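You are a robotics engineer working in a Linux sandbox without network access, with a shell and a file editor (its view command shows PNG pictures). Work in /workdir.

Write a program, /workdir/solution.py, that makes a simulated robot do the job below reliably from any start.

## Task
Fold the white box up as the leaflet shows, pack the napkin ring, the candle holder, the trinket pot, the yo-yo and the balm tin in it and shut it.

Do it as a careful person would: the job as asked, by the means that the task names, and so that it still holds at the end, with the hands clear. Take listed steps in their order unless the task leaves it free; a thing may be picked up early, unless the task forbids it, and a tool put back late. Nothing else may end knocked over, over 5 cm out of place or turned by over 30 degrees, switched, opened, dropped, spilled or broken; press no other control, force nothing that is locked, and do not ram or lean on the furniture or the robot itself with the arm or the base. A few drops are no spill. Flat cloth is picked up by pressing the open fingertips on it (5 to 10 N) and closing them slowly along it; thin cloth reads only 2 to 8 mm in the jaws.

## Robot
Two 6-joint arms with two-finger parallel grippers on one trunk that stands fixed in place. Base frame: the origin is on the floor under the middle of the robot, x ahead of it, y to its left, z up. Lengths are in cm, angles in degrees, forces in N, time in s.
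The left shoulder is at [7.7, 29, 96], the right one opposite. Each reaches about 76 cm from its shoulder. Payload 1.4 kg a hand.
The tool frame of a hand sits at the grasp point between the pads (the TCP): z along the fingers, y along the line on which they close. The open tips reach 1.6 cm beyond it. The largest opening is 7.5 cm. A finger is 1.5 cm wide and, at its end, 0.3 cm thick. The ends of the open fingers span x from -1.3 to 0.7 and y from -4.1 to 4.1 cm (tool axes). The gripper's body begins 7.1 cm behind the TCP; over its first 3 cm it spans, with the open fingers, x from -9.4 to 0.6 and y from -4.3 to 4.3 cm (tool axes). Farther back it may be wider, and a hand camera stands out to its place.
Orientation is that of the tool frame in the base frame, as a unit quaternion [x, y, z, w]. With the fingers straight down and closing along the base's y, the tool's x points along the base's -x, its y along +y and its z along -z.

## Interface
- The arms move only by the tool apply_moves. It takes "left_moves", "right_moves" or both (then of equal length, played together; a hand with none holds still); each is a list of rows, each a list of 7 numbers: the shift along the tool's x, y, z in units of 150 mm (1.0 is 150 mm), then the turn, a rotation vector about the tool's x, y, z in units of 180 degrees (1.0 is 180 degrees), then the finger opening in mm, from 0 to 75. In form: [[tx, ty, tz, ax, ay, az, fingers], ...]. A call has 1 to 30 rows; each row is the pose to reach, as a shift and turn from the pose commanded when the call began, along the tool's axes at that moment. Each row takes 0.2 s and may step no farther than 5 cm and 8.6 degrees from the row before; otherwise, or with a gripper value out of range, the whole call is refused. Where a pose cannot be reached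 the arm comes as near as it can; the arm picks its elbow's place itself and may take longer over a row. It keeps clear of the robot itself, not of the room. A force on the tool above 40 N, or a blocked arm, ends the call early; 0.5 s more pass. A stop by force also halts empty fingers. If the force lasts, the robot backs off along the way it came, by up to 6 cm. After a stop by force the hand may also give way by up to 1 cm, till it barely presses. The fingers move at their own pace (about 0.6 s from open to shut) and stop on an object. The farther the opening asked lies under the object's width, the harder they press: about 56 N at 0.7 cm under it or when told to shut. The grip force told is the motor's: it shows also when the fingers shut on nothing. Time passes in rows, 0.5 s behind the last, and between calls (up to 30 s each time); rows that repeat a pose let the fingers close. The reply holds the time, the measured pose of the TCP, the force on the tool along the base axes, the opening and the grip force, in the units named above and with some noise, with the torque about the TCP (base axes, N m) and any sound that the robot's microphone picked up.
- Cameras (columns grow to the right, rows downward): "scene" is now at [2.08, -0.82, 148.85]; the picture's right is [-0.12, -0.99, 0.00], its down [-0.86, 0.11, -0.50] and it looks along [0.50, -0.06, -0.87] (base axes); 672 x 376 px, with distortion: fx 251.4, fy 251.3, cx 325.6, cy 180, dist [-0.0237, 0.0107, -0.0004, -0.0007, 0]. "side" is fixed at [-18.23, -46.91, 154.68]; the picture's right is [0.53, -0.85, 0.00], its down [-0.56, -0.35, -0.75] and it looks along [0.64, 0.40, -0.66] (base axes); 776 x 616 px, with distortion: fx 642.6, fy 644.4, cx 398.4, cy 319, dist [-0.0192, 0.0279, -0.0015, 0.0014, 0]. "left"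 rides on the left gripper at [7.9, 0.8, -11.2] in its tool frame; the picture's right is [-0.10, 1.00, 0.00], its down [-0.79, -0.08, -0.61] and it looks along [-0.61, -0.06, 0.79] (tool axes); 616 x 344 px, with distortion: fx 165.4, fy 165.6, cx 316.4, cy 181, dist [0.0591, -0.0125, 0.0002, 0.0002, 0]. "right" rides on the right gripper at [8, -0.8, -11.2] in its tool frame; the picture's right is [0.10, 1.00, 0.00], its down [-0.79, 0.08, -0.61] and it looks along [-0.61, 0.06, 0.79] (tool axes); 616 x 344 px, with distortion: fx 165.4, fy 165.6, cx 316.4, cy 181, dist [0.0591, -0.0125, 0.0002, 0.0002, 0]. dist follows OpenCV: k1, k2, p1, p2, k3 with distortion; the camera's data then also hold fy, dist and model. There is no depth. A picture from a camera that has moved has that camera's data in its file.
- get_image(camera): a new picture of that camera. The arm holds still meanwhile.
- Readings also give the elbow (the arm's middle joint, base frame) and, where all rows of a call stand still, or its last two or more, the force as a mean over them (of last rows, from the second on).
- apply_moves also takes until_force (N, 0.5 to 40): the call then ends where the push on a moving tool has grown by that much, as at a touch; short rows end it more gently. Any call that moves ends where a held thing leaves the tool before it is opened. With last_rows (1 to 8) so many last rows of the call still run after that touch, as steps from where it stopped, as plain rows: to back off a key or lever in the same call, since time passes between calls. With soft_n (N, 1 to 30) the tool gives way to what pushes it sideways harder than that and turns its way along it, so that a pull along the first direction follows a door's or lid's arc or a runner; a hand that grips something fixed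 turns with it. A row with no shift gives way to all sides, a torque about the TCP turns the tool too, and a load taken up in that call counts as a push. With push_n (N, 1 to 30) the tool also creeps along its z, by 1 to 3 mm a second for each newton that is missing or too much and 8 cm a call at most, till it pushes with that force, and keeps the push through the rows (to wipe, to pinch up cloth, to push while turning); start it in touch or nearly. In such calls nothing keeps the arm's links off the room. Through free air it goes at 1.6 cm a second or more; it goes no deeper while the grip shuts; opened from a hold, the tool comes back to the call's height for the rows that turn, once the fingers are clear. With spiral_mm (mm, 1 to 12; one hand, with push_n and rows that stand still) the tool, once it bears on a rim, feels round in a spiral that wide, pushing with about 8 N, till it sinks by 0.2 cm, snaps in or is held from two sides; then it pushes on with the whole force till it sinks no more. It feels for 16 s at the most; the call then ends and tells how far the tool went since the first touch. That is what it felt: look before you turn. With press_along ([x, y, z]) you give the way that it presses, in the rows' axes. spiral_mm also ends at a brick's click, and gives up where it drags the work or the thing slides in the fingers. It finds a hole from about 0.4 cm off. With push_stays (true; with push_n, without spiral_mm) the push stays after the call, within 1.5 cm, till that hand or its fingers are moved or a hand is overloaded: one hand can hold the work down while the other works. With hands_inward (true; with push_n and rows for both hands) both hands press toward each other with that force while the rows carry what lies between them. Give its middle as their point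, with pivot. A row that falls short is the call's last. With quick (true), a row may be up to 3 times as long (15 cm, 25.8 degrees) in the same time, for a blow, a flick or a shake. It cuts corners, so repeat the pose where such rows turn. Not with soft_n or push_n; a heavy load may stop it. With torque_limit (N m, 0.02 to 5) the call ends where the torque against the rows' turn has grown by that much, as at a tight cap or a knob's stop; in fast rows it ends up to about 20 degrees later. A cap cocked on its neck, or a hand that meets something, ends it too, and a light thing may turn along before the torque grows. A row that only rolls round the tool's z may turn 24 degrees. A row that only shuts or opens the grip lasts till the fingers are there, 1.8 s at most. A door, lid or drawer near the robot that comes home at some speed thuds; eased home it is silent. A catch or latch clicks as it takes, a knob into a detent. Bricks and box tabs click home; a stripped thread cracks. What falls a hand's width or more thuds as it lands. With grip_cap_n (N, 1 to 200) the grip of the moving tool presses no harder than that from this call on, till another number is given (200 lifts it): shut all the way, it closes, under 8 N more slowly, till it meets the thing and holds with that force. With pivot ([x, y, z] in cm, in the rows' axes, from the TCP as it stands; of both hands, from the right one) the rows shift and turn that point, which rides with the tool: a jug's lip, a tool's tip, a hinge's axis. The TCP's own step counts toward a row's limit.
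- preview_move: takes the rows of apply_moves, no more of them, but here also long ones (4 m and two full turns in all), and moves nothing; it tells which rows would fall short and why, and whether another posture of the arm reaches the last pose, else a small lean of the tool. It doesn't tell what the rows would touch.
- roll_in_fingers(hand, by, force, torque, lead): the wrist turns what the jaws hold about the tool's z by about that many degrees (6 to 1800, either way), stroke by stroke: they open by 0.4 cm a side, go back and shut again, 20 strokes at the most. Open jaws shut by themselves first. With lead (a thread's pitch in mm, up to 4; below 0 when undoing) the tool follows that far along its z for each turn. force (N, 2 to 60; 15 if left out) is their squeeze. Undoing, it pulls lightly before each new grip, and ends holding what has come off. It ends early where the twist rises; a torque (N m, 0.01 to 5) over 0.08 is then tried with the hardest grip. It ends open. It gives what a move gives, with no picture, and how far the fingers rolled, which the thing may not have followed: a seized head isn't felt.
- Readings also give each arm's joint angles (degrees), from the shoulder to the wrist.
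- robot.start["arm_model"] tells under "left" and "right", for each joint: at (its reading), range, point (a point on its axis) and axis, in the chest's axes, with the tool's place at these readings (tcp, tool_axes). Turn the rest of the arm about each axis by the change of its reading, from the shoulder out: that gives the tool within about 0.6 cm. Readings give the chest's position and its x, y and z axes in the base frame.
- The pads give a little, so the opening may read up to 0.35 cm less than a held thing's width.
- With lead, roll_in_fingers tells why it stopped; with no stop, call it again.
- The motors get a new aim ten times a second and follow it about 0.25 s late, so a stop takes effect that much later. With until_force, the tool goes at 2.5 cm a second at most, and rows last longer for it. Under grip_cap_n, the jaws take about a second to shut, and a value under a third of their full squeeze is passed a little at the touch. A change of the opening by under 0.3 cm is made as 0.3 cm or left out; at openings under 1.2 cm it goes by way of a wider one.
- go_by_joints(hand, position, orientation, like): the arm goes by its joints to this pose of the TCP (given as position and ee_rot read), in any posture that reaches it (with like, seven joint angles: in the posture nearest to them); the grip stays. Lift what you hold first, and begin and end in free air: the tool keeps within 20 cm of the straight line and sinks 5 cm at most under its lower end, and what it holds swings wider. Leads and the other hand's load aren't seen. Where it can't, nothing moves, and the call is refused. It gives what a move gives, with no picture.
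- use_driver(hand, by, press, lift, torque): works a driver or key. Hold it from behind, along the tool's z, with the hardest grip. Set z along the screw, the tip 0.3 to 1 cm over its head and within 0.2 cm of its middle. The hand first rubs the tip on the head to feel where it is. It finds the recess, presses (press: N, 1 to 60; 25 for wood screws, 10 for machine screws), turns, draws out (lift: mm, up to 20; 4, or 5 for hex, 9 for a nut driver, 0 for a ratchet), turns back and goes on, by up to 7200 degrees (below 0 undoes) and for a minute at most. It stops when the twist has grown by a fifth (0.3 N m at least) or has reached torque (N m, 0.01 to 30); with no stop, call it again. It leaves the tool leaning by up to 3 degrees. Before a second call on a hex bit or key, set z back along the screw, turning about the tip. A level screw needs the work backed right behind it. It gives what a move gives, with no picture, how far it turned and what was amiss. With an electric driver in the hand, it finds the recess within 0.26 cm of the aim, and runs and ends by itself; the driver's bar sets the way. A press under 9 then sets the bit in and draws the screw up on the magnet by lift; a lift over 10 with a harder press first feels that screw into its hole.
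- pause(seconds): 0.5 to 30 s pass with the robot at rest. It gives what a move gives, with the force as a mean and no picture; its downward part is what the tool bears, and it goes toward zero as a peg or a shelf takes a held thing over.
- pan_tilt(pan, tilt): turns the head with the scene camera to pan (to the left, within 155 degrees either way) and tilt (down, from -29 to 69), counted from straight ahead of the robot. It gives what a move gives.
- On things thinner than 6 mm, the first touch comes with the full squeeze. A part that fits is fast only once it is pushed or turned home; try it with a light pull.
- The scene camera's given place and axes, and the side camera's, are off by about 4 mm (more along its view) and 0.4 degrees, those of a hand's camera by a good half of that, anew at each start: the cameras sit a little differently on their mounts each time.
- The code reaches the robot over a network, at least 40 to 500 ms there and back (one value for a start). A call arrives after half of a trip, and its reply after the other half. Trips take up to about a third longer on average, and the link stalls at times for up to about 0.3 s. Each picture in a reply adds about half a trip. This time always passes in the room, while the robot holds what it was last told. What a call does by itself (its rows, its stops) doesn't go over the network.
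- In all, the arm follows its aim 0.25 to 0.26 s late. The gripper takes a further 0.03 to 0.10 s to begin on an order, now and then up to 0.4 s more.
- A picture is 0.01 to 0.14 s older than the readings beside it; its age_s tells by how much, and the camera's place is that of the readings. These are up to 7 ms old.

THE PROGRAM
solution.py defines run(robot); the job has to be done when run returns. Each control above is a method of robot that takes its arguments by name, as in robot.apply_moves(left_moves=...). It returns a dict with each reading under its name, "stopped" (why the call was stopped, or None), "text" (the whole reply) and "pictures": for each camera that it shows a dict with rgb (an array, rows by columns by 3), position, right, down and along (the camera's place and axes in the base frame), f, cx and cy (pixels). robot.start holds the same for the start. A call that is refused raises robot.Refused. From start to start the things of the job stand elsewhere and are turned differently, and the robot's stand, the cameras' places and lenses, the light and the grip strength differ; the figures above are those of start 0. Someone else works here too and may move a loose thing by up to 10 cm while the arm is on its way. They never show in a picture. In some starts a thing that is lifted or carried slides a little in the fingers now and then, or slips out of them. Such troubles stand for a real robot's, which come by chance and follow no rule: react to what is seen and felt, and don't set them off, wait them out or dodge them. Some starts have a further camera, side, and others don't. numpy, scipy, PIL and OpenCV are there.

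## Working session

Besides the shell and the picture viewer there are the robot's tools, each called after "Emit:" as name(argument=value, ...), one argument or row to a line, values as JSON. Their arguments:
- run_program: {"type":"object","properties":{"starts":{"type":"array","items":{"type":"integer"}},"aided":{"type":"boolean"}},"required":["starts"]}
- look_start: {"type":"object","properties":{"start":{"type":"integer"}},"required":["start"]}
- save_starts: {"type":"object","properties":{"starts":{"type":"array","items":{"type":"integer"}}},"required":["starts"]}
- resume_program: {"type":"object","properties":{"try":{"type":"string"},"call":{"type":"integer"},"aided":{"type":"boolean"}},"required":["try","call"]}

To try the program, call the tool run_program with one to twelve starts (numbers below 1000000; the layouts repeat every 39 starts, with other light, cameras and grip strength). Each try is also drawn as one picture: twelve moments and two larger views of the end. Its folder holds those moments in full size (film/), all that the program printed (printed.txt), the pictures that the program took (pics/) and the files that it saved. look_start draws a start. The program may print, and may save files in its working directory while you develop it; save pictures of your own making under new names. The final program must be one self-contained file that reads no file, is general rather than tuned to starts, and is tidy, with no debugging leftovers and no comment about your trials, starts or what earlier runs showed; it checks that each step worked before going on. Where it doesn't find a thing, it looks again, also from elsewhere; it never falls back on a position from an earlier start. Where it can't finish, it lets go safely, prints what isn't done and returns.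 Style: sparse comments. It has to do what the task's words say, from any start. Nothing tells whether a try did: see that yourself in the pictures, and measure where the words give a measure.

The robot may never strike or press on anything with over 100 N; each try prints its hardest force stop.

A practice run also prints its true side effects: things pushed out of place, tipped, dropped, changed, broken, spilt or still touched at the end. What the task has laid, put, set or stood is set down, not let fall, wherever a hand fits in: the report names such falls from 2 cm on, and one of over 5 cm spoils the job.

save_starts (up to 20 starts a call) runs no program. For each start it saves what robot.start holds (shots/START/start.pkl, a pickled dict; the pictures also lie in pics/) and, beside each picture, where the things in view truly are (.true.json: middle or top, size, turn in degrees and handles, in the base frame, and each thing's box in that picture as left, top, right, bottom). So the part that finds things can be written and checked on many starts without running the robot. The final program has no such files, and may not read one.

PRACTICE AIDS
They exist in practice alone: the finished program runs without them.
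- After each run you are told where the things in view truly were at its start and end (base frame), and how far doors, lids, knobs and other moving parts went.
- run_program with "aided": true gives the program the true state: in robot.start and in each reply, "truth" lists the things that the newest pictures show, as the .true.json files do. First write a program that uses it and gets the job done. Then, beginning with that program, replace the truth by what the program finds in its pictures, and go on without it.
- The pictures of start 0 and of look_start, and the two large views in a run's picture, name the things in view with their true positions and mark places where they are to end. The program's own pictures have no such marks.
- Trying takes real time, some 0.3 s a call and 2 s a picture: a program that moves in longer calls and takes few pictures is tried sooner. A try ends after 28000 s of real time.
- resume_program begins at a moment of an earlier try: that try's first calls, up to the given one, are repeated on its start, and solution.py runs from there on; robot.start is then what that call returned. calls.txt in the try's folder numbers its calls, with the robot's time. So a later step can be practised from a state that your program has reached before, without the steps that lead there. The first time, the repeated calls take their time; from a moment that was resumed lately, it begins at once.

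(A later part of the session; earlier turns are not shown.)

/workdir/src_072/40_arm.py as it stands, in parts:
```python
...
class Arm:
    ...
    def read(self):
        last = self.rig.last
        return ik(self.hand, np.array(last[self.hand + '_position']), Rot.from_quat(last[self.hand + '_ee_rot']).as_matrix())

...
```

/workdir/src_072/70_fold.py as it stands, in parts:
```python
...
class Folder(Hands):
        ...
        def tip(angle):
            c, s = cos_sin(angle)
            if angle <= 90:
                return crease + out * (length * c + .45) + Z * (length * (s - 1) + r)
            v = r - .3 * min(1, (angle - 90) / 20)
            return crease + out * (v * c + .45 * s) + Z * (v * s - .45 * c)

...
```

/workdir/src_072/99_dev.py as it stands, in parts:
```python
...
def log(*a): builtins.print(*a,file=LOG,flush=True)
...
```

```bash
cd /workdir; cat > t15.py <<'EOF'
import glob,re,math,sys
for f in sorted(glob.glob('runs/0[6-9]*/log.txt')+glob.glob('runs/1*/log.txt')):
    if f[5:8]<(sys.argv[1] if len(sys.argv)>1 else '065'): continue
    L=open(f).read().split('\n'); o=[]
    for l in L:
        m=re.match(r'\s+(e1[0-9] f\d+|e\d f\d+|let go|down|pressed) back ([\d.-]+) lid ([\d.-]+) flap ([\d.-]+)',l)
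        if m:
            b,li,fl=map(float,m.groups()[1:]); r=math.radians
            y=7.9+5.12*math.cos(r(b))+14.78*math.cos(r(b+li))+4.25*math.cos(r(b+li+fl)); z=.15+5.12*math.sin(r(b))+14.78*math.sin(r(b+li))+4.25*math.sin(r(b+li+fl))
            e=re.findall(r'e\[([^\]]*)\] F\[([^\]]*)\]',l)
            if m.group(1)[:3] in('e17','e14'): continue
            o.append(f"{m.group(1)[:4]} s{180-b-li:4.1f} f{fl:3.0f} tip({y:4.1f},{z:3.1f})"+(' eR '+' '.join(f'{float(v):5.2f}' for v in e[1][0].split()[1:])+' Fz'+e[1][1].split(',')[2] if m.group(1)[0] in 'ep' else ''))
    if o: print(f[5:16],' | '.join(o[:4]))
EOF
python3 t15.py | cut -c1-230
```

```text
065_start0/ e12  s16.1 f115 tip(-5.7,5.2) eR  0.44  0.46 Fz 2.4 | let  s12.3 f 93 tip(-6.9,4.2) | down s 0.6 f 88 tip(-6.9,1.2) | pres s 0.0 f 87 tip(-6.9,1.0) eR -0.05  0.07 Fz 1.8
065_start21 e12  s17.0 f122 tip(-5.1,5.5) eR  0.56  0.54 Fz 3.5 | let  s14.6 f 94 tip(-7.0,4.8) | down s 6.9 f 95 tip(-6.9,2.8) | pres s-0.2 f 88 tip(-6.9,1.0) eR -0.05  0.05 Fz 2.8
065_start28 e12  s 7.0 f104 tip(-6.0,2.8) eR  0.09  0.06 Fz 2.5 | let  s11.9 f 93 tip(-6.9,4.1) | down s 1.0 f 90 tip(-6.9,1.3) | pres s-0.9 f 88 tip(-6.9,0.8) eR  0.01 -0.00 Fz 3.6
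065_start35 e12  s18.8 f116 tip(-5.6,5.8) eR  0.40  0.84 Fz 1.7 | let  s15.8 f 92 tip(-7.0,5.1) | down s 4.5 f 90 tip(-6.9,2.2) | pres s 0.5 f 88 tip(-6.9,1.1) eR -0.06 -0.03 Fz 3.5
065_start4/ e12  s16.4 f117 tip(-5.5,5.3) eR  0.49  0.57 Fz 2.9 | let  s14.1 f 93 tip(-7.0,4.7) | down s 2.9 f 91 tip(-6.9,1.8) | pres s-0.2 f 88 tip(-6.9,1.0) eR -0.05  0.09 Fz 2.0
066_start1/ e12  s17.0 f122 tip(-5.2,5.5) eR  0.51  0.49 Fz 3.2 | let  s12.8 f 93 tip(-6.9,4.4) | down s 7.0 f 95 tip(-6.9,2.8) | pres s 6.5 f 91 tip(-6.9,2.7) eR  0.31  1.22 Fz 20.5
066_start2/ e12  s16.3 f123 tip(-5.1,5.4) eR  0.55  0.53 Fz 3.4 | let  s14.8 f 97 tip(-7.0,4.8) | down s 6.0 f 94 tip(-6.9,2.6) | pres s 5.8 f 92 tip(-6.9,2.5) eR  0.31  1.16 Fz 20.0
066_start3/ e12  s15.6 f121 tip(-5.2,5.2) eR  0.48  0.43 Fz 3.4 | let  s12.4 f 93 tip(-6.9,4.2) | down s 1.7 f 90 tip(-6.9,1.5) | pres s-1.2 f 87 tip(-6.9,0.7) eR  0.03 -0.03 Fz 2.5
066_start44 e12  s16.6 f119 tip(-5.3,5.3) eR  0.44  0.46 Fz 2.9 | let  s13.5 f 93 tip(-7.0,4.5) | down s 1.7 f 89 tip(-6.9,1.5) | pres s-0.2 f 87 tip(-6.9,1.0) eR -0.08  0.02 Fz 2.3
066_start6/ e12  s16.1 f120 tip(-5.4,5.2) eR  0.52  0.46 Fz 3.5 | let  s13.0 f 93 tip(-6.9,4.4) | down s 2.6 f 91 tip(-6.9,1.7) | pres s-1.5 f 88 tip(-6.9,0.6) eR -0.08 -0.15 Fz 3.1
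066_start7/ e12  s15.6 f107 tip(-6.1,5.0) eR  0.30  0.33 Fz 2.0 | let  s12.4 f 93 tip(-6.9,4.2) | down s 7.0 f 93 tip(-6.9,2.8) | pres s 0.6 f 88 tip(-6.9,1.2) eR -0.16  0.07 Fz 2.7
066_start75 e12  s 3.8 f 32 tip(-10.4,4.3) eR  0.43  0.54 Fz 5.1 | let  s 9.3 f 42 tip(-10.0,5.3) | down s 3.8 f 38 tip(-10.4,3.9) | pres s 1.6 f  7 tip(-11.1,5.3) eR  0.11  0.33 Fz 6.9
066_start9/ e12  s 5.3 f 49 tip(-9.9,3.7) eR  0.79  0.80 Fz 3.6 | let  s 6.1 f 46 tip(-10.1,4.1) | down s 4.9 f 46 tip(-10.1,3.7) | pres s 1.6 f  8 tip(-11.1,5.2) eR  0.17  0.28 Fz 7.3
067_start1/ e12  s17.7 f124 tip(-5.0,5.7) eR  0.60  0.65 Fz 3.4 | let  s14.3 f 92 tip(-7.0,4.7) | down s 0.8 f 88 tip(-6.9,1.2) | pres s-0.3 f 87 tip(-6.9,0.9) eR  0.00  0.01 Fz 2.7
067_start10 e12  s16.6 f119 tip(-5.4,5.3) eR  0.45  0.51 Fz 3.7 | let  s14.0 f 92 tip(-7.0,4.7) | down s 1.3 f 88 tip(-6.9,1.4) | pres s-0.2 f 87 tip(-6.9,1.0) eR -0.08  0.01 Fz 2.2
067_start12 e12  s16.4 f115 tip(-5.7,5.2) eR  0.52  0.48 Fz 3.1 | let  s14.4 f 92 tip(-7.0,4.8) | down s 3.0 f 89 tip(-6.9,1.8) | pres s 0.3 f 88 tip(-6.9,1.1) eR -0.06  0.06 Fz 3.4
067_start13 e12  s16.9 f119 tip(-5.4,5.4) eR  0.57  0.46 Fz 3.1 | let  s13.8 f 93 tip(-6.9,4.6) | down s 1.0 f 88 tip(-6.9,1.3) | pres s-0.1 f 87 tip(-6.9,1.0) eR  0.06 -0.03 Fz 2.3
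067_start15 e12  s15.6 f124 tip(-5.0,5.2) eR  0.51  0.40 Fz 1.9 | let  s15.0 f 97 tip(-7.0,4.9) | down s11.8 f 97 tip(-6.9,4.1) | pres s-0.7 f 90 tip(-6.9,0.8) eR -0.17  0.10 Fz 3.5
067_start21 e12  s16.6 f122 tip(-5.2,5.4) eR  0.49  0.52 Fz 2.9 | let  s15.3 f 96 tip(-7.0,5.0) | down s 5.1 f 94 tip(-6.9,2.3) | pres s 5.0 f 90 tip(-6.9,2.3) eR  0.29  0.99 Fz 18.7
067_start32 e12  s16.0 f114 tip(-5.8,5.1) eR  0.38  0.41 Fz 3.2 | let  s14.0 f 92 tip(-7.0,4.7) | down s 3.9 f 90 tip(-6.9,2.0) | pres s-0.7 f 87 tip(-6.9,0.8) eR -0.10 -0.07 Fz 1.0
067_start36 e12  s16.0 f119 tip(-5.4,5.2) eR  0.49  0.51 Fz 3.0 | let  s14.4 f 96 tip(-6.9,4.7) | down s 3.9 f 92 tip(-6.9,2.0) | pres s-0.3 f 88 tip(-6.9,0.9) eR  0.01  0.06 Fz 2.4
067_start9/ e12  s17.7 f122 tip(-5.2,5.6) eR  0.52  0.66 Fz 3.6 | let  s15.3 f 94 tip(-7.0,5.0) | down s 3.3 f 90 tip(-6.9,1.9) | pres s 0.1 f 87 tip(-6.9,1.0) eR -0.04  0.04 Fz 3.5
070_start0/ e12  s16.4 f114 tip(-5.7,5.2) eR  0.51  0.54 Fz 2.9 | let  s13.5 f 93 tip(-6.9,4.5) | down s 1.3 f 88 tip(-6.9,1.4) | pres s-0.1 f 87 tip(-6.9,1.0) eR -0.05  0.09 Fz 2.8
070_start11 e12  s17.2 f119 tip(-5.4,5.5) eR  0.50  0.69 Fz 3.3 | let  s15.2 f 96 tip(-7.0,5.0) | down s 3.5 f 91 tip(-6.9,1.9) | pres s-0.4 f 88 tip(-6.9,0.9) eR -0.09 -0.00 Fz 2.5
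070_start14 e12  s15.1 f110 tip(-5.8,4.9) eR  0.41  0.17 Fz 2.4 | let  s13.9 f 92 tip(-7.0,4.6) | down s 2.1 f 89 tip(-6.9,1.6) | pres s 0.1 f 87 tip(-6.9,1.0) eR -0.26 -0.07 Fz 3.1
070_start16 e12  s16.4 f124 tip(-5.0,5.4) eR  0.56  0.58 Fz 2.4 | let  s15.2 f 97 tip(-7.0,4.9) | down s 4.0 f 92 tip(-6.9,2.1) | pres s-1.1 f 87 tip(-6.9,0.7) eR -0.03 -0.02 Fz 3.4
070_start17 e12  s17.9 f126 tip(-4.9,5.8) eR  0.62  0.67 Fz 4.0 | let  s13.8 f 93 tip(-7.0,4.6) | down s 2.5 f 89 tip(-6.9,1.7) | pres s 0.3 f 88 tip(-6.9,1.1) eR  0.02  0.12 Fz 3.1
070_start18 e12  s16.9 f126 tip(-4.9,5.5) eR  0.55  0.53 Fz 2.4 | let  s14.4 f 94 tip(-7.0,4.8) | down s 2.8 f 92 tip(-6.9,1.7) | pres s-0.4 f 89 tip(-6.9,0.9) eR -0.01  0.02 Fz 3.8
070_start19 e12  s17.6 f123 tip(-5.1,5.6) eR  0.59  0.52 Fz 3.8 | let  s14.4 f 93 tip(-7.0,4.8) | down s 3.9 f 92 tip(-6.9,2.0) | pres s 0.0 f 88 tip(-6.9,1.0) eR  0.10  0.03 Fz 3.1
070_start20 e12  s17.5 f126 tip(-4.9,5.7) eR  0.56  0.68 Fz 4.2 | let  s15.7 f 97 tip(-7.0,5.1) | down s 5.2 f 94 tip(-6.9,2.4) | pres s 5.0 f 90 tip(-6.9,2.3) eR  0.30  1.01 Fz 17.8
070_start22 e12  s18.4 f122 tip(-5.2,5.8) eR  0.58  0.64 Fz 4.2 | let  s15.7 f 94 tip(-7.0,5.1) | down s 5.2 f 92 tip(-6.9,2.4) | pres s 5.0 f 90 tip(-6.9,2.3) eR  0.19  0.85 Fz 16.3
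070_start23 e12  s17.0 f119 tip(-5.4,5.4) eR  0.54  0.58 Fz 3.9 | let  s15.5 f 95 tip(-7.0,5.0) | down s 3.2 f 90 tip(-6.9,1.8) | pres s 0.0 f 88 tip(-6.9,1.0) eR -0.08  0.10 Fz 3.3
070_start24 e12  s16.5 f123 tip(-5.1,5.4) eR  0.44  0.44 Fz 2.9 | let  s15.3 f 96 tip(-7.0,5.0) | down s 5.2 f 93 tip(-6.9,2.4) | pres s 5.0 f 90 tip(-6.9,2.3) eR  0.37  0.95 Fz 16.3
070_start4/ e12  s16.9 f121 tip(-5.3,5.4) eR  0.57  0.57 Fz 3.8 | let  s15.7 f 96 tip(-7.0,5.1) | down s 3.1 f 92 tip(-6.9,1.8) | pres s-0.4 f 89 tip(-6.9,0.9) eR -0.01  0.01 Fz 3.1
071_start25 e12  s17.5 f124 tip(-5.0,5.6) eR  0.54  0.45 Fz 3.4 | let  s15.5 f 94 tip(-7.0,5.1) | down s 3.3 f 92 tip(-6.9,1.9) | pres s-0.4 f 89 tip(-6.9,0.9) eR -0.10 -0.14 Fz 3.3
071_start26 e12  s17.4 f126 tip(-4.9,5.7) eR  0.71  0.50 Fz 3.1 | let  s13.1 f 93 tip(-6.9,4.4) | down s 3.0 f 90 tip(-6.9,1.8) | pres s-0.1 f 88 tip(-6.9,1.0) eR -0.01 -0.02 Fz 2.5
071_start27 e12  s17.1 f124 tip(-5.0,5.5) eR  0.53  0.49 Fz 3.5 | let  s15.4 f 97 tip(-7.0,5.0) | down s 3.4 f 91 tip(-6.9,1.9) | pres s-0.1 f 88 tip(-6.9,1.0) eR -0.11 -0.00 Fz 3.5
071_start28 e12  s17.0 f122 tip(-5.1,5.5) eR  0.51  0.64 Fz 3.8 | let  s14.1 f 92 tip(-7.0,4.7) | down s 1.6 f 88 tip(-6.9,1.4) | pres s-0.8 f 87 tip(-6.9,0.8) eR -0.11 -0.04 Fz 3.1
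071_start29 e12  s16.1 f116 tip(-5.6,5.2) eR  0.48  0.46 Fz 3.0 | let  s12.9 f 93 tip(-6.9,4.4) | down s 1.1 f 88 tip(-6.9,1.3) | pres s-0.1 f 87 tip(-6.9,1.0) eR -0.00  0.06 Fz 2.9
071_start30 e12  s17.9 f116 tip(-5.6,5.6) eR  0.44  0.66 Fz 2.7 | let  s14.7 f 93 tip(-7.0,4.9) | down s 2.4 f 89 tip(-6.9,1.6) | pres s 0.4 f 88 tip(-6.9,1.1) eR -0.07  0.02 Fz 2.4
071_start31 e12  s16.8 f122 tip(-5.2,5.4) eR  0.58  0.50 Fz 3.4 | let  s14.0 f 94 tip(-7.0,4.7) | down s 3.1 f 90 tip(-6.9,1.8) | pres s 0.1 f 87 tip(-6.9,1.0) eR -0.02  0.10 Fz 4.4
071_start33 e12  s15.6 f112 tip(-5.9,5.0) eR  0.26  0.33 Fz 2.6 | let  s11.7 f 93 tip(-6.9,4.1) | down s 1.8 f 89 tip(-6.9,1.5) | pres s 0.4 f 88 tip(-6.9,1.1) eR -0.12  0.09 Fz 2.1
071_start35 e12  s17.8 f119 tip(-5.4,5.6) eR  0.41  0.55 Fz 2.9 | let  s16.2 f 94 tip(-7.0,5.2) | down s 5.5 f 95 tip(-6.9,2.4) | pres s 0.7 f 91 tip(-6.9,1.2) eR  0.02  0.06 Fz 3.2
071_start37 e12  s16.0 f115 tip(-5.7,5.1) eR  0.42  0.47 Fz 3.4 | let  s14.7 f 92 tip(-7.0,4.9) | down s 3.2 f 90 tip(-6.9,1.8) | pres s-0.7 f 87 tip(-6.9,0.8) eR -0.01 -0.00 Fz 2.3
071_start38 e12  s16.5 f128 tip(-4.8,5.5) eR  0.59  0.48 Fz 1.4 | let  s14.3 f 94 tip(-7.0,4.7) | down s 0.6 f 89 tip(-6.9,1.2) | pres s-0.9 f 87 tip(-6.9,0.8) eR  0.04 -0.01 Fz 3.4
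072_start41 e12  s17.1 f121 tip(-5.2,5.5) eR  0.53  0.71 Fz 3.2 | let  s14.8 f 96 tip(-7.0,4.8) | down s 2.3 f 92 tip(-6.9,1.6) | pres s-0.8 f 89 tip(-6.9,0.8) eR -0.01  0.02 Fz 2.6
072_start42 e12  s17.0 f119 tip(-5.4,5.4) eR  0.57  0.68 Fz 4.1 | let  s14.4 f 95 tip(-7.0,4.8) | down s 2.2 f 89 tip(-6.9,1.6) | pres s-0.2 f 87 tip(-6.9,1.0) eR -0.07  0.08 Fz 3.3
072_start45 e12  s17.0 f123 tip(-5.0,5.5) eR  0.51  0.60 Fz 3.6 | let  s15.0 f 96 tip(-7.0,4.9) | down s 3.4 f 93 tip(-6.9,1.9) | pres s-1.2 f 89 tip(-6.9,0.7) eR -0.11 -0.05 Fz 4.0
072_start46 e12  s17.6 f118 tip(-5.4,5.6) eR  0.48  0.59 Fz 3.1 | let  s13.8 f 92 tip(-7.0,4.6) | down s 2.4 f 89 tip(-6.9,1.6) | pres s 0.5 f 88 tip(-6.9,1.1) eR -0.15  0.05 Fz 2.9
072_start47 e12  s16.8 f120 tip(-5.3,5.4) eR  0.59  0.53 Fz 3.4 | let  s13.6 f 93 tip(-6.9,4.6) | down s 2.0 f 89 tip(-6.9,1.5) | pres s-0.5 f 87 tip(-6.9,0.9) eR -0.04 -0.06 Fz 2.9
072_start51 e12  s16.4 f112 tip(-5.7,5.2) eR  0.55  0.43 Fz 4.0 | let  s15.3 f 92 tip(-7.0,5.0) | down s 3.3 f 90 tip(-6.9,1.9) | pres s 0.1 f 87 tip(-6.9,1.0) eR -0.08 -0.04 Fz 2.8
072_start54 e12  s16.4 f121 tip(-5.2,5.3) eR  0.46  0.66 Fz 3.9 | let  s15.7 f 94 tip(-7.0,5.1) | down s16.9 f 95 tip(-7.1,5.4) | pres s16.7 f 95 tip(-7.1,5.4) eR  2.45  2.85 Fz 22.0
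072_start60 e12  s17.5 f124 tip(-5.0,5.6) eR  0.54  0.62 Fz 2.8 | let  s14.2 f 93 tip(-7.0,4.7) | down s 1.1 f 88 tip(-6.9,1.3) | pres s-0.3 f 87 tip(-6.9,0.9) eR -0.06  0.01 Fz 2.9
072_start61 e12  s16.7 f113 tip(-5.8,5.3) eR  0.40  0.48 Fz 3.1 | let  s13.1 f 93 tip(-6.9,4.4) | down s 3.3 f 90 tip(-6.9,1.9) | pres s 0.3 f 88 tip(-6.9,1.1) eR -0.06  0.01 Fz 2.9
072_start63 e12  s17.7 f122 tip(-5.2,5.6) eR  0.52  0.65 Fz 2.1 | let  s15.0 f 93 tip(-7.0,4.9) | down s 3.0 f 91 tip(-6.9,1.8) | pres s 0.0 f 88 tip(-6.9,1.0) eR -0.02  0.05 Fz 3.4
072_start83 e12  s16.8 f117 tip(-5.5,5.4) eR  0.45  0.55 Fz 3.2 | let  s11.7 f 93 tip(-6.9,4.1) | down s 1.7 f 90 tip(-6.9,1.5) | pres s-0.7 f 88 tip(-6.9,0.8) eR  0.02 -0.10 Fz 2.4
```

```bash
cd /workdir; cat t13.py; sed -n 110,229p src/60_hands.py; sed -n 1,150p src/70_fold.py
```

```text
# least gap between the arms in the robot's own sphere model (read frame), per step
from vs import *
import re
SELF=[(0,.8,.3,5),(1,8.2,7.1,2.9),(2,1.5,.5,3),(3,-3.5,-5.8,6.7),(3,8.8,-12,1),(0,-23.8,1.6,9.3),(0,-5.5,-.7,4),(1,5.8,6.7,3.1),(2,-4.5,-2.4,3.6)]
SR=np.array([v[3] for v in SELF]); SK=np.array([v[0]==3 for v in SELF])
def spheres(h,q):
    p,R,J,_=chain(h,q); sg=SIDE[h]; A=rot(Z,-sg*q[0])@rot(Y,q[1]+q[2]-90); W=A@rot(Y,q[3]); V=W@rot(Z,sg*(q[4]-90))
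    F=[(A,J[3]),(W,J[3]),(V,J[4]),(R,p)]; return np.array([F[k][1]+F[k][0]@[x,0,z] for k,x,z,r in SELF])
def gap(ql,qr):
    D=np.linalg.norm(spheres('left',ql)[:,None]-spheres('right',qr),axis=2)-SR[:,None]-SR; D[SK[:,None]&SK]=99
    return D.min(),np.unravel_index(D.argmin(),D.shape)
if __name__=='__main__':
  out={}; errs={}
  for d in sorted(glob.glob('runs/07[012]_start*')):
    tape=pickle.load(open(d+'/tape.pkl','rb')); marks=[(int(m.group(2)),m.group(1)) for m in re.finditer(r'^== (.*) #(\d+) t=',open(d+'/log.txt').read(),re.M)]
    S=pickle.load(open(d+'/shots.pkl','rb')); errs[d[5:]]=[a[2][:9] for a in S[-1]['arms']]
    for n,(name,kw,r) in enumerate(tape):
        if 'left_joint angles' not in r or not n: continue
        tag=([t for k,t in marks if k<n] or ['-'])[-1]; tag=re.sub(r' -?[\d.\[].*','',tag)
        if tag.startswith(('pick','shift','pack')): tag='items'
        q=[np.delete(r[h+'_joint angles'],2) for h in ('left','right')]
        g,ij=gap(*q); o=out.setdefault(tag,{})
        if g<o.get(d,(99,))[0]: o[d]=(round(g,1),(int(ij[0]),int(ij[1])),n)
  for tag,o in out.items():
    v=sorted((x[0],d[5:].replace('_start','/'),x[1]) for d,x in o.items())
    if v[0][0]<4: print(f'{tag:16}',*[f'{a}{c}@{b}' for a,b,c in v[:4]],'median',v[len(v)//2][0])
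  for k in ('071_start34','072_start73','070_start22','072_start61','072_start60'): print(k,*errs[k])
                break
        return best

    def route(self, x, y):
        """How to slide the box to x, y: the poses till it lies square, those after that, and the corner to turn it about."""
        box, best = self.box, (-99,)
        turn = SQUARE - box.yaw if abs(SQUARE - box.yaw) > 2.5 and box.a['front'] < 20 else 0
        for aside, sx in itertools.product(sorted(range(-14, 15, 2), key=lambda a: abs(a + turn / 4)), (1, -1)):
            pivot, end = np.array([sx * 6.5, -12.2, 0]), box.put(x + aside, y, SQUARE) if turn else box
            arc = [box.put(*(end.at(*pivot) - rot(Z, yaw) @ pivot)[:2], yaw) for yaw in box.yaw + np.linspace(0, turn, 4)]
            first = [box.put(*(box.c + (arc[0].c - box.c) * t)[:2], box.yaw) for t in (0, .33, .67)] + arc
            last = [end.put(*(end.c + ([x, y, TABLE] - end.c) * t)[:2], end.yaw) for t in (0, .5, 1)]
            gap = min(self.handhold(last, MIDDLE)[0], *(self.room.to_leaflet(b.corners()) - .5 for b in first + last))
            if turn:
                gap = min(gap, self.room.inland[self.room.cell(end.at(*pivot))] - 2,
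                          *(self.clearance(self.right, end.at(*pivot), lean(70, 35), 0, box=b) for b in arc[::3]))
                for poses, spots in ((arc, LID), (first[:4], MIDDLE)):
                    gap = min(gap, self.handhold(poses, spots)[0]) if gap > best[0] else gap
            best = max(best, (gap, first, last, pivot if turn else None), key=lambda route: route[0])
            if gap > .5 or not turn:
                break
        if best[0] < -.4:
            raise Failed('there is no way to slide the box')
        return best[1:]

    def drag(self, x, y):
        """Turn the box square by a fingertip on the lid, about one on the front wall; then slide it to x, y."""
        DEV.step(f'drag {x:.1f} {y:.1f}')  #D
        first, last, pivot = self.route(x, y)
        self.park(self.right)
        if pivot is not None:
            self.slide(*self.handhold(first[:4], MIDDLE)[1:], first[3].c, 1.5)
            self.steady(self.right, *pivot[:2], 70 - self.box.yaw, 35, force=9)
            self.slide(*self.handhold(first[3:], LID)[1:], None, .6)
            self.park(self.right)
        self.slide(*self.handhold(last, MIDDLE)[1:], last[-1].c, .6)

    def lift_off(self, arm):
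        if arm.force.any():
            arm.move((arm.pose()[0] + Z * 3, arm.aim[1]), force=NOTHING, step=1)
        self.rise(arm, 8)

    def slide(self, at, R, goal, near):
        """In short strokes, as the fingertip slips at times. With no goal the box turns square about the right hand."""
        arm, box = self.left, self.box
        for _ in range(30):
            tip, pivot = arm.pose()[0] if arm.force.any() else box.at(*at), self.right.pose()[0] * FLAT
            way = goal - box.c if goal is not None else pivot + rot(Z, np.clip(SQUARE - box.yaw, -12, 12)) @ (tip - pivot) - tip
            if np.linalg.norm(way) < near:
                return self.lift_off(arm)
            if arm.force.any() and np.linalg.norm(box.local(tip)[:2] - at) < 3:
                self.stroke(tip, way * min(1, 7 / np.linalg.norm(way)))
                made = (arm.pose()[0] - tip) * FLAT
                if goal is None:
                    turn = .85 * np.degrees(np.cross(tip - pivot, made)[2] / np.sum(((tip - pivot) * FLAT) ** 2))
                    box.c, box.yaw = pivot + rot(Z, turn) @ (box.c - pivot), box.yaw + turn
                else:
                    box.c = box.c + made * .9
                self.look('scene', 'left')
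                DEV.say('after', arms=[arm])  #D
            else:
                self.lift_off(arm)
                self.hover(arm, box.at(*at), R, grip=0, height=8)
                self.check_box('left')
                self.land(arm, box.at(*at, CARD + .7 * abs(R[2, 0])), R, force=10)
        raise Failed('the box does not follow the finger')

    def stroke(self, tip, way, push=10):
        """The arm is soft, so it is told the friction that it has to overcome."""
        arm = self.left
        goal = (tip + way + unit(way) * .3) * FLAT + Z * arm.aim[0][2]
        arm.to(goal, step=.7, force=unit(way) * min(7.5, 4 + 1.5 * np.linalg.norm(way)) - Z * push, push=push, hold=2)
        for _ in range(3):
            DEV.say(f'stroke {way[:2]}', arms=[arm])  #D
            miss = (goal - arm.pose()[0]) * FLAT
            if miss @ unit(way) < .3 or np.linalg.norm(way) > 5:
                break
            arm.to(arm.aim[0] + miss * min(1, 1.2 / np.linalg.norm(miss)), step=.5, push=push, hold=2)
        arm.to(arm.pose()[0] * FLAT + Z * goal[2], force=-Z * push, push=push, hold=1)

    def tow(self, x, y):
        """Take the box by its locked front wall and slide it to x, y."""
        arm, box, R = self.right, self.box, roll(0, 25)
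        DEV.step(f'tow {x:.1f} {y:.1f}', 'front', 'rim', 'inner', 'front ear L', 'front ear R')  #D
        self.park(self.left)
        self.hover(arm, *box.pose(-2.3, -7.55, 3.6, R), grip=35, height=10)
        self.check_box('right')
        arm.move(box.pose(-2.3, -7.55, 6.5, R), step=2, hold=2, cap=200)
        arm.true_up()
        arm.move(box.pose(-2.3, -7.55, 3.6, R), step=1, hold=1)
        arm.move(grip=7, hold=6)
        DEV.say('pinched', 'front', 'rim', 'inner', arms=[arm])  #D
        for _ in range(3):
            self.look('scene')
            if np.linalg.norm([x, y, TABLE] - box.c) < .5 and abs(box.yaw) < 1.2:
                break
            turn, (p, axes) = rot(Z, -box.yaw), arm.aim
            arm.move((turn @ (p - box.c) + [x, y, TABLE], turn @ axes), step=1, turn=2, hold=2)
            box.c, box.yaw = np.array([x, y, TABLE]), 0.
            DEV.say('towed', 'front', 'rim', 'inner', arms=[arm])  #D
        arm.move(grip=35, hold=4)
        self.rise(arm)

    def land(self, arm, p, R, force):
        arm.move((p + Z * .9, R), step=2, hold=1, cap=200)
        arm.to(p, step=.4)
        arm.press(force)

    def steady(self, arm, x, y, azimuth, tilt, force=25, z=CARD):
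        """Hold the box down with shut fingertips."""
        pose = x, y, z + .7 * cos_sin(tilt)[1], lean(azimuth, tilt)
        if arm.force.any() and np.linalg.norm(arm.aim[0] - self.box.at(*pose[:3])) < 1.5:
            return
        DEV.step(f'steady {arm.hand} {x} {y}')  #D
        self.hover(arm, *self.box.pose(*pose), grip=0)
        self.check_box(arm.hand)
        self.land(arm, *self.box.pose(*pose), force=force)
        DEV.say('holds', arms=[arm])  #D


# ---------------------------------------------------------------- folding

# name: a point on the crease, the panel's length, how far out a finger pushes it, its stiffness, how far behind it one is planted
HINGES = {'side L': ((-7.65, 0), 5.12, 4.1, .5, .4), 'side R': ((7.65, 0), 5.12, 4.1, .5, .15),
          'wing L': ((-7.2, 20.5), 4.3, 3.2, .42, .35), 'wing R': ((7.2, 20.5), 4.3, 3.2, .42, 0),
          'inner': ((0, -13.69), 5.06, 4.1, .5, .15), 'flap': ((0, 27.8), 4.25, 3.2, .42, .1)}
LEAST_PRY = {**dict.fromkeys(HINGES, 14), 'inner': 24}
EAR_AZIMUTHS = {'back ear L': (-71, -82), 'back ear R': (-75, -88), 'front ear L': (90, 90), 'front ear R': (72, 86)}


def crease_moment(stiffness, angle):
    return stiffness * (.43 * angle + 5.7)


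def ears_of(name):
    return [child for child in PANELS if PANELS[child][0] == name]


class Folder(Hands):
    """The folds. Card keeps a little over half of the angle it was bent to, so each is bent far over."""

    def outward(self, name):
        return self.box.B @ np.cross(Z, PANELS[name][2])

    def pry(self, name):
        """Pinch a flat panel between its edge and a fingertip planted behind its crease, and roll it up."""
        arm, box, (at, length, *_, inset) = self.left, self.box, HINGES[name]
        DEV.step('pry ' + name, name, *ears_of(name))  #D

        def pose(angle, width, up=0.):
            out = self.outward(name)
            A = rot(np.cross(out, Z), angle)
            return box.at(*at, CARD + up) - out * inset + A @ out * width / 2, A @ box.B @ lean(-90 if at[0] else 0)

        def plant(width):
            arm.contact = TIP - Y * np.sign(at[0] or at[1]) * width / 2

        wide = length + 1.05
        self.hover(arm, *pose(-3.5, wide), grip=10 * wide, height=7.5)
        for _ in range(7):
            self.check_box('left')
            arm.move(pose(-3.5, wide, 1), grip=10 * wide, step=2, hold=2, cap=12)
            arm.true_up()
            arm.move(pose(-3.5, wide), step=.4)
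            plant(wide)
            arm.press(26)
            arm.move(pose(-3.5, length + .15), grip=0, hold=8)
            DEV.say('shut', name, arms=[arm])  #D
            width = arm.width
            plant(width)
            for angle in (15, 30, 44):
                arm.move(pose(angle, width), turn=2.5, hold=1)
                DEV.say(angle, name, arms=[arm])  #D
                held = arm.width > length - 1.2
                if not held:
                    arm.move(pose(angle, width, 1), force=NOTHING, hold=1)
                    break
            box.a[name] = 18 + .7 * box.a[name] if held else max(box.a[name], angle / 5)
            arm.move(grip=75, force=NOTHING, hold=3)
            arm.trim, arm.contact = np.zeros(6), TIP
            arm.move(pose(angle * .7, 7.5, 2.5), pose(-3.5, 7.5, 7.2), hold=1)
            DEV.say(f'reckoned {box.a[name]:.0f}', name, arms=[arm])  #D
            if box.a[name] > LEAST_PRY[name]:
                return
            # the jaws' width has told how far from the crease the fingertip stood
            inset = np.clip(inset + np.clip(length - .15 - width, -.4, .4) * (not held), -.5, 1.1)
        raise Failed(f'the {name} does not come up')

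    def sweep(self, name, peak, hardest):
        """Push a raised panel over to peak with shut fingertips, while the other hand holds the box."""
        arm, box, (at, length, _, stiffness, _) = self.left, self.box, HINGES[name]
        DEV.step('sweep ' + name, name, *ears_of(name))  #D

        def tip(angle):
            c, s = cos_sin(angle)
            if angle <= 90:
                return crease + out * (length * c + .45) + Z * (length * (s - 1) + r)
            v = r - .3 * min(1, (angle - 90) / 20)
            return crease + out * (v * c + .45 * s) + Z * (v * s - .45 * c)

        def hand(angle):
            if name == 'flap':
                return box.B @ roll(-18, 20)
            return rot(np.cross(Z, out), np.interp(angle, [25, 40, 70], [3, 10, 18])) @ box.B @ lean(-90, 31)

        def reached():
            p = arm.pose()[0] - crease - .02 * arm.force
            x, z = p @ out, p[2]
            by_edge = np.arccos(np.clip((x - .45) / length, -1, 1))
            return np.degrees(max(by_edge, (np.arctan2(z, x) + 1) % (2 * np.pi) - 1 + np.arcsin(.45 / max(1, np.hypot(x, z)))))

        def push(angle):
            c, s = cos_sin(angle)
            lever = np.interp(angle, [75, 95], [length * (s + .15 * c), r])
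            size = extra + max(np.interp(angle - start, [0, 25], [4, 8]), 2.5 + crease_moment(stiffness, angle) / lever)
            return size * (-out if angle < 90 else Z * c - out * s)

        def aim():
            return (self.outward(name), box.at(at[0], at[1] + 2 * ('wing' in name), CARD / 2), box.a[name],
                    max(HINGES[name][2], length * (1 - cos_sin(box.a[name])[1]) + .4))

        out, crease, start, r = aim()
        self.hover(arm, tip(start) + out * 1.4, hand(start), grip=0)
        self.check_box('left', loose={name: (0, 110), **{ear: (-60, 10) for ear in ears_of(name) if box.a[ear] < -8}})
        out, crease, start, r = aim()
        if start < 8:
            return
        arm.move((tip(start) + out * 1.4 + Z * .8, hand(start)), step=2, hold=2, cap=200)
        arm.true_up()
        arm.to(tip(start) + out * 1.4, step=.6, hold=1)
        up, extra, angle, now = np.clip(arm.aim[0][2] - arm.pose()[0][2], -.5, .5) * .7, 0, start, start
        arm.to(tip(start) + Z * up, step=.5, force=-out * 2)
        for _ in range(30):
            angle = min(max(angle + 13, now + 5), max(angle + 4, now + 25), peak)
            arm.move((tip(angle) + Z * up, hand(angle)), step=.35, turn=3, force=push(angle), hold=1)
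            now = reached()
            DEV.say(f'{angle:.0f} est {now:.0f} f {np.linalg.norm(arm.force):.1f}', name, arms=[arm])  #D
            if now > peak - (3 if angle < 170 else 10) or np.linalg.norm(arm.force) > hardest:
                break
            if angle < 105:
                up = np.clip(up - .5 * (arm.pose()[0] - tip(angle))[2], -.8, .8)
            if angle - now > 12 or angle == peak:
                extra += 1.5 if angle < 140 else 4
            if now - angle > 8:
                extra = max(-3, extra - 1.5)
        rest = min(95, peak * .55)
        arm.move(*((tip(a), hand(a)) for a in np.arange(angle - 8, rest, -8)), (tip(rest) + out * .6 + Z * 4, hand(rest)), force=NOTHING)
        box.a.update({name: .57 * (now - 10), **{ear: -40 for ear in ears_of(name)}})
        self.hover(arm, crease + out * 3 + box.B @ Y * 8 * (name != 'flap'), hand(25), grip=75, height=11)
        self.look('left', loose={name: (0, 110), **{ear: (-60, 10) for ear in ears_of(name)}})

    def fold_ear(self, arm, name, gap):
        """One finger swings an ear in past the side wall, then the jaws squeeze the two together."""
        box, sx, sy = self.box, 1 if name.endswith('R') else -1, 1 if name.startswith('back') else -1
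        DEV.step('ear ' + name, name, PANELS[name][0])  #D

        def hand(angle):
            return box.B @ lean(np.interp(angle, [60, 150], EAR_AZIMUTHS[name]), 44)

        def pose(angle, aside=0., up=0.):
            c, s = cos_sin(angle)
            x, y = 7.65 - 4.4 * s + c * np.interp(angle, [90, 120], [1, .2]) + aside, 7.57 + 4.4 * c + .7 * s
            width, R = np.clip(9.6 - x, 0, 7.5), hand(angle)
            z = np.interp(angle, [30, 115, 140], [1.35, 3.3, 3.5]) + up
            return box.at(sx * x, sy * y, z) + R[:, 1] * np.sign(R[0, 1]) * sx * width / 2, R, width * 10

        def pinch(width, outer=8.1, z=3.3):
            return box.at(sx * (outer - width / 2), sy * 3.77, z), hand(160), width * 10

        self.hover(arm, box.at(sx * 9, sy * 11, 1), hand(0), grip=0)
```

```bash
cd /workdir; W=200 ./sec.sh 072_start73 '== sweep side L' | head -90; cat src/10_kin.py
```

```text
== sweep side L #236 t=434 real=624
  poor look ('left',) 0.95 20 [0.37 0.43 1.17]
   #239 look s l 0.99/78 moved 0.10 [39.05 20.49] 1.6 err [0.55 1.29] 1.6 | side L 25 (25.0)
     38 est 38 f 6.1 side L 38.8 | l [-11.99   0.09   2.52] e[0.13 0.09 0.21] F[0.2, 0.3, -1.7] w0.0 43.6 
     51 est 51 f 8.0 side L 48.8 | l [-11.19   0.26   3.17] e[0.12 0.26 0.15] F[-2.3, 1.1, -1.5] w0.0 43.4 
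     64 est 60 f 8.0 side L 56.1 | l [-10.47   0.47   3.58] e[-0.14  0.47 -0.03] F[-1.2, 0.1, -1.0] w0.0 43.0 
     77 est 81 f 8.0 side L 77.3 | l [-8.73  0.45  4.25] e[0.51 0.45 0.18] F[-7.8, 2.1, 2.6] w0.0 42.8 
     90 est 91 f 8.0 side L 87.3 | l [-7.89  0.45  4.34] e[0.2  0.45 0.2 ] F[-7.4, 0.0, 2.7] w0.0 43.6 
     103 est 106 f 8.6 side L 103.4 | l [-6.79  0.34  4.11] e[0.41 0.34 0.22] F[-6.8, 1.1, 3.3] w0.0 43.6 
     116 est 119 f 9.3 side L 117.6 | l [-5.9   0.35  3.81] e[0.48 0.35 0.24] F[-7.4, 1.7, 3.1] w0.0 43.6 
     129 est 132 f 10.0 side L 131.4 | l [-5.11  0.29  3.38] e[0.49 0.29 0.19] F[-5.2, -0.3, 3.9] w0.0 44.1 
     142 est 142 f 10.7 side L 140.9 | l [-4.61  0.33  2.86] e[0.31 0.33 0.21] F[-7.9, 0.3, 10.6] w0.0 43.9 
     155 est 153 f 11.3 side L 152.2 | l [-4.26  0.2   2.15] e[0.13 0.2  0.19] F[-8.0, 3.6, 17.6] w0.0 43.4 
     159 est 156 f 11.5 side L 157.3 | l [-4.13  0.17  1.93] e[0.13 0.17 0.19] F[-5.8, 3.2, 9.9] w0.0 43.6 
  poor look ('left',) 0.99 67 [0.01 0.46 0.07]
   #258 look s l 0.99/154 moved 1.04 [39.57 21.1 ] 0.7 err [0.57 1.3 ] 1.7 | side L 85 (85.5) | front ear L -30 (-30.8) | back ear L -31 (-30.8)
== steady right -3 -2 #259 t=470 real=704
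   #263 look r 0.95/148 moved 0.26 [39.64 21.25] 0.3 err [0.64 1.45] 1.3
     holds | r [-3.28 -2.22 -0.05] e[-0.28 -0.22 -0.78] F[-5.9, -12.5, 29.3] w0.0 44.6 
== sweep side R #266 t=480 real=726
  poor look ('left',) 0.98 44 [0.03 0.13 0.54]
   #269 look s l 0.94/175 moved 0.13 [39.72 21.2 ] 0.4 err [0.62 1.2 ] 1.4 | side R 13 (15.6)
     26 est 32 f 6.1 side R 26.8 | l [12.3  -0.08  1.35] e[-0.38 -0.08 -0.37] F[1.6, 0.1, -2.8] w0.0 43.9 
     39 est 40 f 8.0 side R 34.9 | l [11.84  0.03  2.77] e[-0.22  0.03 -0.07] F[-5.9, -0.6, -0.4] w0.0 43.8 
     52 est 48 f 8.0 side R 43.7 | l [11.36  0.07  3.39] e[ 0.14  0.07 -0.18] F[-5.0, -0.6, 0.2] w0.0 44.0 
     65 est 57 f 8.0 side R 52.5 | l [10.75 -0.04  3.94] e[ 0.51 -0.04 -0.24] F[-4.0, -0.2, -0.3] w0.0 44.2 
     78 est 62 f 8.0 side R 57.6 | l [10.33 -0.13  4.28] e[ 1.19 -0.13 -0.3 ] F[12.5, 0.1, 1.7] w0.0 44.1 
     87 est 84 f 9.5 side R 80.7 | l [ 8.42 -0.19  4.7 ] e[ 0.07 -0.19 -0.03] F[3.7, 0.1, 1.8] w0.0 44.4 
     100 est 105 f 9.6 side R 103.1 | l [ 6.75 -0.18  4.42] e[-0.61 -0.18 -0.08] F[8.0, 0.5, -0.1] w0.0 44.5 
     113 est 121 f 10.3 side R 119.7 | l [ 5.66 -0.11  4.  ] e[-0.82 -0.11 -0.15] F[9.2, 0.4, 1.0] w0.0 45.0 
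     126 est 134 f 10.9 side R 133.3 | l [ 4.85 -0.06  3.43] e[-0.78 -0.06 -0.35] F[4.8, 0.0, 0.1] w0.0 44.3 
  !! left hand out of reach, approached as far as the arm can row 2 (row 2: the arm would meet the other arm; short by 0.3 cm and 0.0 degrees)
  FAILED Blocked('left hand out of reach, approached as far as the arm can')
  poor look ('scene',) 0.36 88 [0.01 0.01 0.1 ]
  find 0.93 [36.04 21.52 74.  ] 0.5
   #293 look s 0.95/275 moved 0.06 [36.04 21.46] 0.5 err [0.54 1.16] 1.5 | side R 75 (77.3)
== drag 39.0 21.0 #293 t=523 real=848
   #295 look l 0.95/254 moved 0.14 [36.11 21.42] 0.7 err [0.61 1.12] 1.7
     stroke [ 2.89 -0.42] | l [2.04 5.19 0.01] e[-0.88  0.13 -0.29] F[-5.6, 1.6, 10.8] w0.0 44.5 
     stroke [ 2.89 -0.42] | l [2.69 5.08 0.04] e[-1.11  0.15 -0.26] F[-7.8, 1.9, 10.1] w0.0 44.2 
   #303 look s l 0.97/386 moved 0.13 [38.53 21.05] 0.9 err [0.53 1.25] 1.9
     after | l [ 0.13  5.56 -0.04] e[-0.17  0.08 -0.34] F[-1.5, 1.1, 18.2] w0.0 44.5 
== steady right -3 -2 #308 t=547 real=897
   #310 look r 0.92/141 moved 0.27 [38.32 21.17] 1.0 err [0.32 1.37] 2.0
     holds | r [-3.21 -2.37 -0.04] e[-0.21 -0.37 -0.77] F[-6.5, -11.0, 30.4] w0.0 44.9 
== sweep side R #313 t=558 real=917
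  poor look ('left',) 0.97 33 [0.02 0.08 0.25]
   #316 look s l 0.96/185 moved 0.43 [38.67 21.31] 0.8 err [0.57 1.31] 1.8 | side R 76 (76.8)
     89 est 102 f 7.5 side R 100.1 | l [ 7.12 -0.05  4.18] e[-1.04 -0.05 -0.23] F[7.9, 1.1, -2.5] w0.0 44.7 
     107 est 116 f 7.3 side R 114.8 | l [ 6.11 -0.16  4.  ] e[-0.86 -0.16 -0.16] F[8.5, 1.1, -1.0] w0.0 44.9 
     121 est 128 f 6.5 side R 126.8 | l [ 5.36 -0.09  3.59] e[-0.72 -0.09 -0.24] F[7.0, 0.1, -0.1] w0.0 44.4 
     134 est 137 f 7.2 side R 135.3 | l [ 4.86 -0.11  3.17] e[-0.47 -0.11 -0.22] F[7.0, 0.7, 3.1] w0.0 44.4 
  !! left hand out of reach, approached as far as the arm can row 2 (row 2: the arm would meet the other arm; short by 0.4 cm and 0.0 degrees)
  FAILED Blocked('left hand out of reach, approached as far as the arm can')
  poor look ('scene',) 0.37 90 [0.01 0.01 0.13]
  find 0.95 [35.31 21.23 74.  ] 1.2
   #335 look s 0.93/269 moved 0.02 [35.3  21.22] 1.2 err [0.5  1.12] 2.2 | side R 78 (80.6)
== drag 39.0 21.0 #335 t=593 real=994
   #337 look l 0.94/251 moved 0.11 [35.36 21.18] 1.3 err [0.56 1.08] 2.3
     stroke [ 3.64 -0.18] | l [2.9  5.33 0.03] e[-0.9   0.18 -0.27] F[-5.5, 0.6, 11.2] w0.0 44.6 
     stroke [ 3.64 -0.18] | l [3.52 5.12 0.03] e[-1.18  0.14 -0.27] F[-7.8, 1.1, 10.8] w0.0 44.7 
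   #345 look s l 0.95/384 moved 0.17 [38.44 20.88] 1.6 err [0.54 1.28] 1.6
     after | l [ 0.3   5.49 -0.03] e[-0.18  0.   -0.33] F[2.8, -0.4, 17.0] w0.0 44.4 
== steady right -3 -2 #350 t=617 real=1031
   #352 look r 0.93/143 moved 0.30 [38.28 21.05] 1.9 err [0.38 1.45] 1.9
     holds | r [-3.15 -2.3  -0.04] e[-0.15 -0.3  -0.77] F[-5.9, -11.2, 28.4] w0.0 44.8 
== sweep side R #355 t=628 real=1045
  poor look ('left',) 0.97 31 [0.07 0.44 0.81]
   #358 look s l 0.92/151 moved 0.37 [38.58 21.06] 1.6 err [0.58 1.26] 1.6 | side R 79 (80.0)
     92 est 103 f 7.8 side R 100.9 | l [ 7.08 -0.02  4.02] e[-0.87 -0.02 -0.17] F[4.8, 0.2, -1.8] w0.0 44.7 
     108 est 117 f 7.3 side R 115.1 | l [ 6.14 -0.13  3.83] e[-0.77 -0.13 -0.17] F[7.2, -0.4, -1.1] w0.0 44.4 
     122 est 128 f 6.6 side R 125.8 | l [ 5.48 -0.13  3.49] e[-0.56 -0.13 -0.19] F[7.5, 0.7, -0.9] w0.0 44.4 
     135 est 138 f 7.3 side R 135.5 | l [ 4.92 -0.11  3.02] e[-0.38 -0.11 -0.21] F[7.7, 1.8, 3.3] w0.0 44.6 
  !! left hand out of reach, approached as far as the arm can row 2 (row 2: the arm would meet the other arm; short by 0.4 cm and 0.0 degrees)
  FAILED Blocked('left hand out of reach, approached as far as the arm can')
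  !! right hand out of reach, approached as far as the arm can row 1 (row 1: the arm would meet the other arm; short by 1.1 cm and 1.0 degrees)
   #378 look s 0.94/272 moved 1.71 [37.87 19.57] 1.4 err [0.57 1.27] 2.4 | side R 79 (80.8)
== steady right -3 -2 #379 t=669 real=1112
   #381 look r 0.96/145 moved 0.12 [37.77 19.6 ] 1.5 err [0.47 1.3 ] 2.5
     holds | r [-3.14 -2.44  0.24] e[-0.14 -0.44 -0.49] F[-4.6, -8.6, 27.8] w0.0 44.1 
== sweep side R #384 t=680 real=1125
  poor look ('left',) 0.97 31 [0.07 0.44 0.85]
   #387 look s l 0.93/156 moved 0.24 [38.   19.64] 1.4 err [0.6  1.24] 2.4 | side R 80 (80.8)
     93 est 105 f 7.9 side R 103.3 | l [ 6.86 -0.09  4.12] e[-1.02 -0.09 -0.09] F[8.2, 1.5, -2.2] w0.0 44.8 
     110 est 121 f 7.5 side R 118.6 | l [ 5.85 -0.15  3.76] e[-0.9  -0.15 -0.15] F[3.2, 0.2, -0.3] w0.0 44.1 
     126 est 132 f 6.8 side R 129.4 | l [ 5.22 -0.18  3.36] e[-0.57 -0.18 -0.17] F[8.2, 0.2, -0.4] w0.0 44.8 
  !! left hand out of reach, approached as far as the arm can row 4 (row 4: the arm would meet the other arm; short by 0.3 cm and 0.0 degrees)
  FAILED Blocked('left hand out of reach, approached as far as the arm can')
  poor look ('scene',) 0.54 130 [0.01 0.01 0.04]
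  find 0.94 [34.98 19.5  74.  ] 1.2
# ---------------------------------------------------------------- kinematics

SIDE = {'left': 1, 'right': -1}
LIMITS = np.array([[-148, 173], [-88, 118], [25, 175], [-87, 87], [2, 178], [-118, 118.]])
FLANGE = np.array([[0, 0, 1.], [0, 1, 0], [-1, 0, 0]])
TIP = Z * 1.6


def unit(v):
    return np.asarray(v, float) / np.linalg.norm(v)


def cos_sin(degrees):
    return math.cos(math.radians(degrees)), math.sin(math.radians(degrees))


def rot(axis, degrees):
    x, y, z = axis
    c, s = cos_sin(degrees)
    K = np.array([[0, -z, y], [z, 0, -x], [-y, x, 0]])
    return np.eye(3) + s * K + (1 - c) * K @ K


def turned(vector):
    return Rot.from_rotvec(np.radians(vector)).as_matrix()


def turn_of(R):
    return np.degrees(Rot.from_matrix(R).as_rotvec())


def lean(azimuth, tilt=0.):
    """Fingers down, tipped toward azimuth with the camera on the low side; they close across it."""
    return rot(Z, azimuth) @ rot(Y, -tilt) @ np.diag([-1., 1, -1])


def roll(degrees, tilt=0.):
    """Fingers closing along y, their tips swung toward +y."""
    return rot(X, degrees) @ lean(0, tilt)


def chain(hand, q):
    """The TCP's pose, and each joint's place and axis."""
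    s = SIDE[hand]
    A = rot(Z, -s * q[0])
    B, C, D = (A @ rot(Y, a) for a in (q[1], q[1] + q[2] - 90, q[1] + q[2] + q[3] - 90))
    E = D @ rot(Z, s * (q[4] - 90)) @ rot(X, -s * q[5])
    base = np.array([6, 30. * s, 96])
    joints = np.cumsum([base, A[:, 0] * 2, B[:, 2] * 26.4, C @ [24.5, 0, 6], D[:, 0] * 7.4, np.zeros(3)], 0)
    axes = np.array([-s * Z, A[:, 1], A[:, 1], A[:, 1], s * D[:, 2], -s * E[:, 0]])
    return joints[5] + E @ [16.63, 0, -4.4], E @ FLANGE, joints, axes


def fk(hand, q):
    return chain(hand, q)[:2]


def ik(hand, p, R):
    s = SIDE[hand]
    w = p - R @ [4.4, 0, 16.63] - [6, 30 * s, 96]
    swing = math.atan2(w[1], w[0])
    M = rot(Z, -math.degrees(swing)) @ R @ FLANGE.T
    pitch = math.atan2(-M[2, 0], M[0, 0])
    r, z = math.hypot(w[0], w[1]) - 2 - 7.4 * math.cos(pitch), w[2] + 7.4 * math.sin(pitch)
    span = math.hypot(r, z)
    c = (26.4 ** 2 + span ** 2 - 24.5 ** 2 - 6 ** 2) / (2 * 26.4 * span)
    if abs(c) > 1:
        return None
    upper = math.atan2(r, z) - math.acos(c)
    fore = math.atan2(26.4 * math.cos(upper) - z, r - 26.4 * math.sin(upper)) + math.atan2(6, 24.5)
    yaw, spin = math.asin(np.clip(M[1, 0], -1, 1)), math.atan2(-M[1, 2], M[1, 1])
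    return np.degrees([-s * swing, upper, fore - upper, pitch - fore, s * yaw, -s * spin]) + [0, 0, 90, 0, 90, 0]


def slack_in_joints(q):
    return -np.inf if q is None else min((q - LIMITS[:, 0]).min(), (LIMITS[:, 1] - q).min())
```

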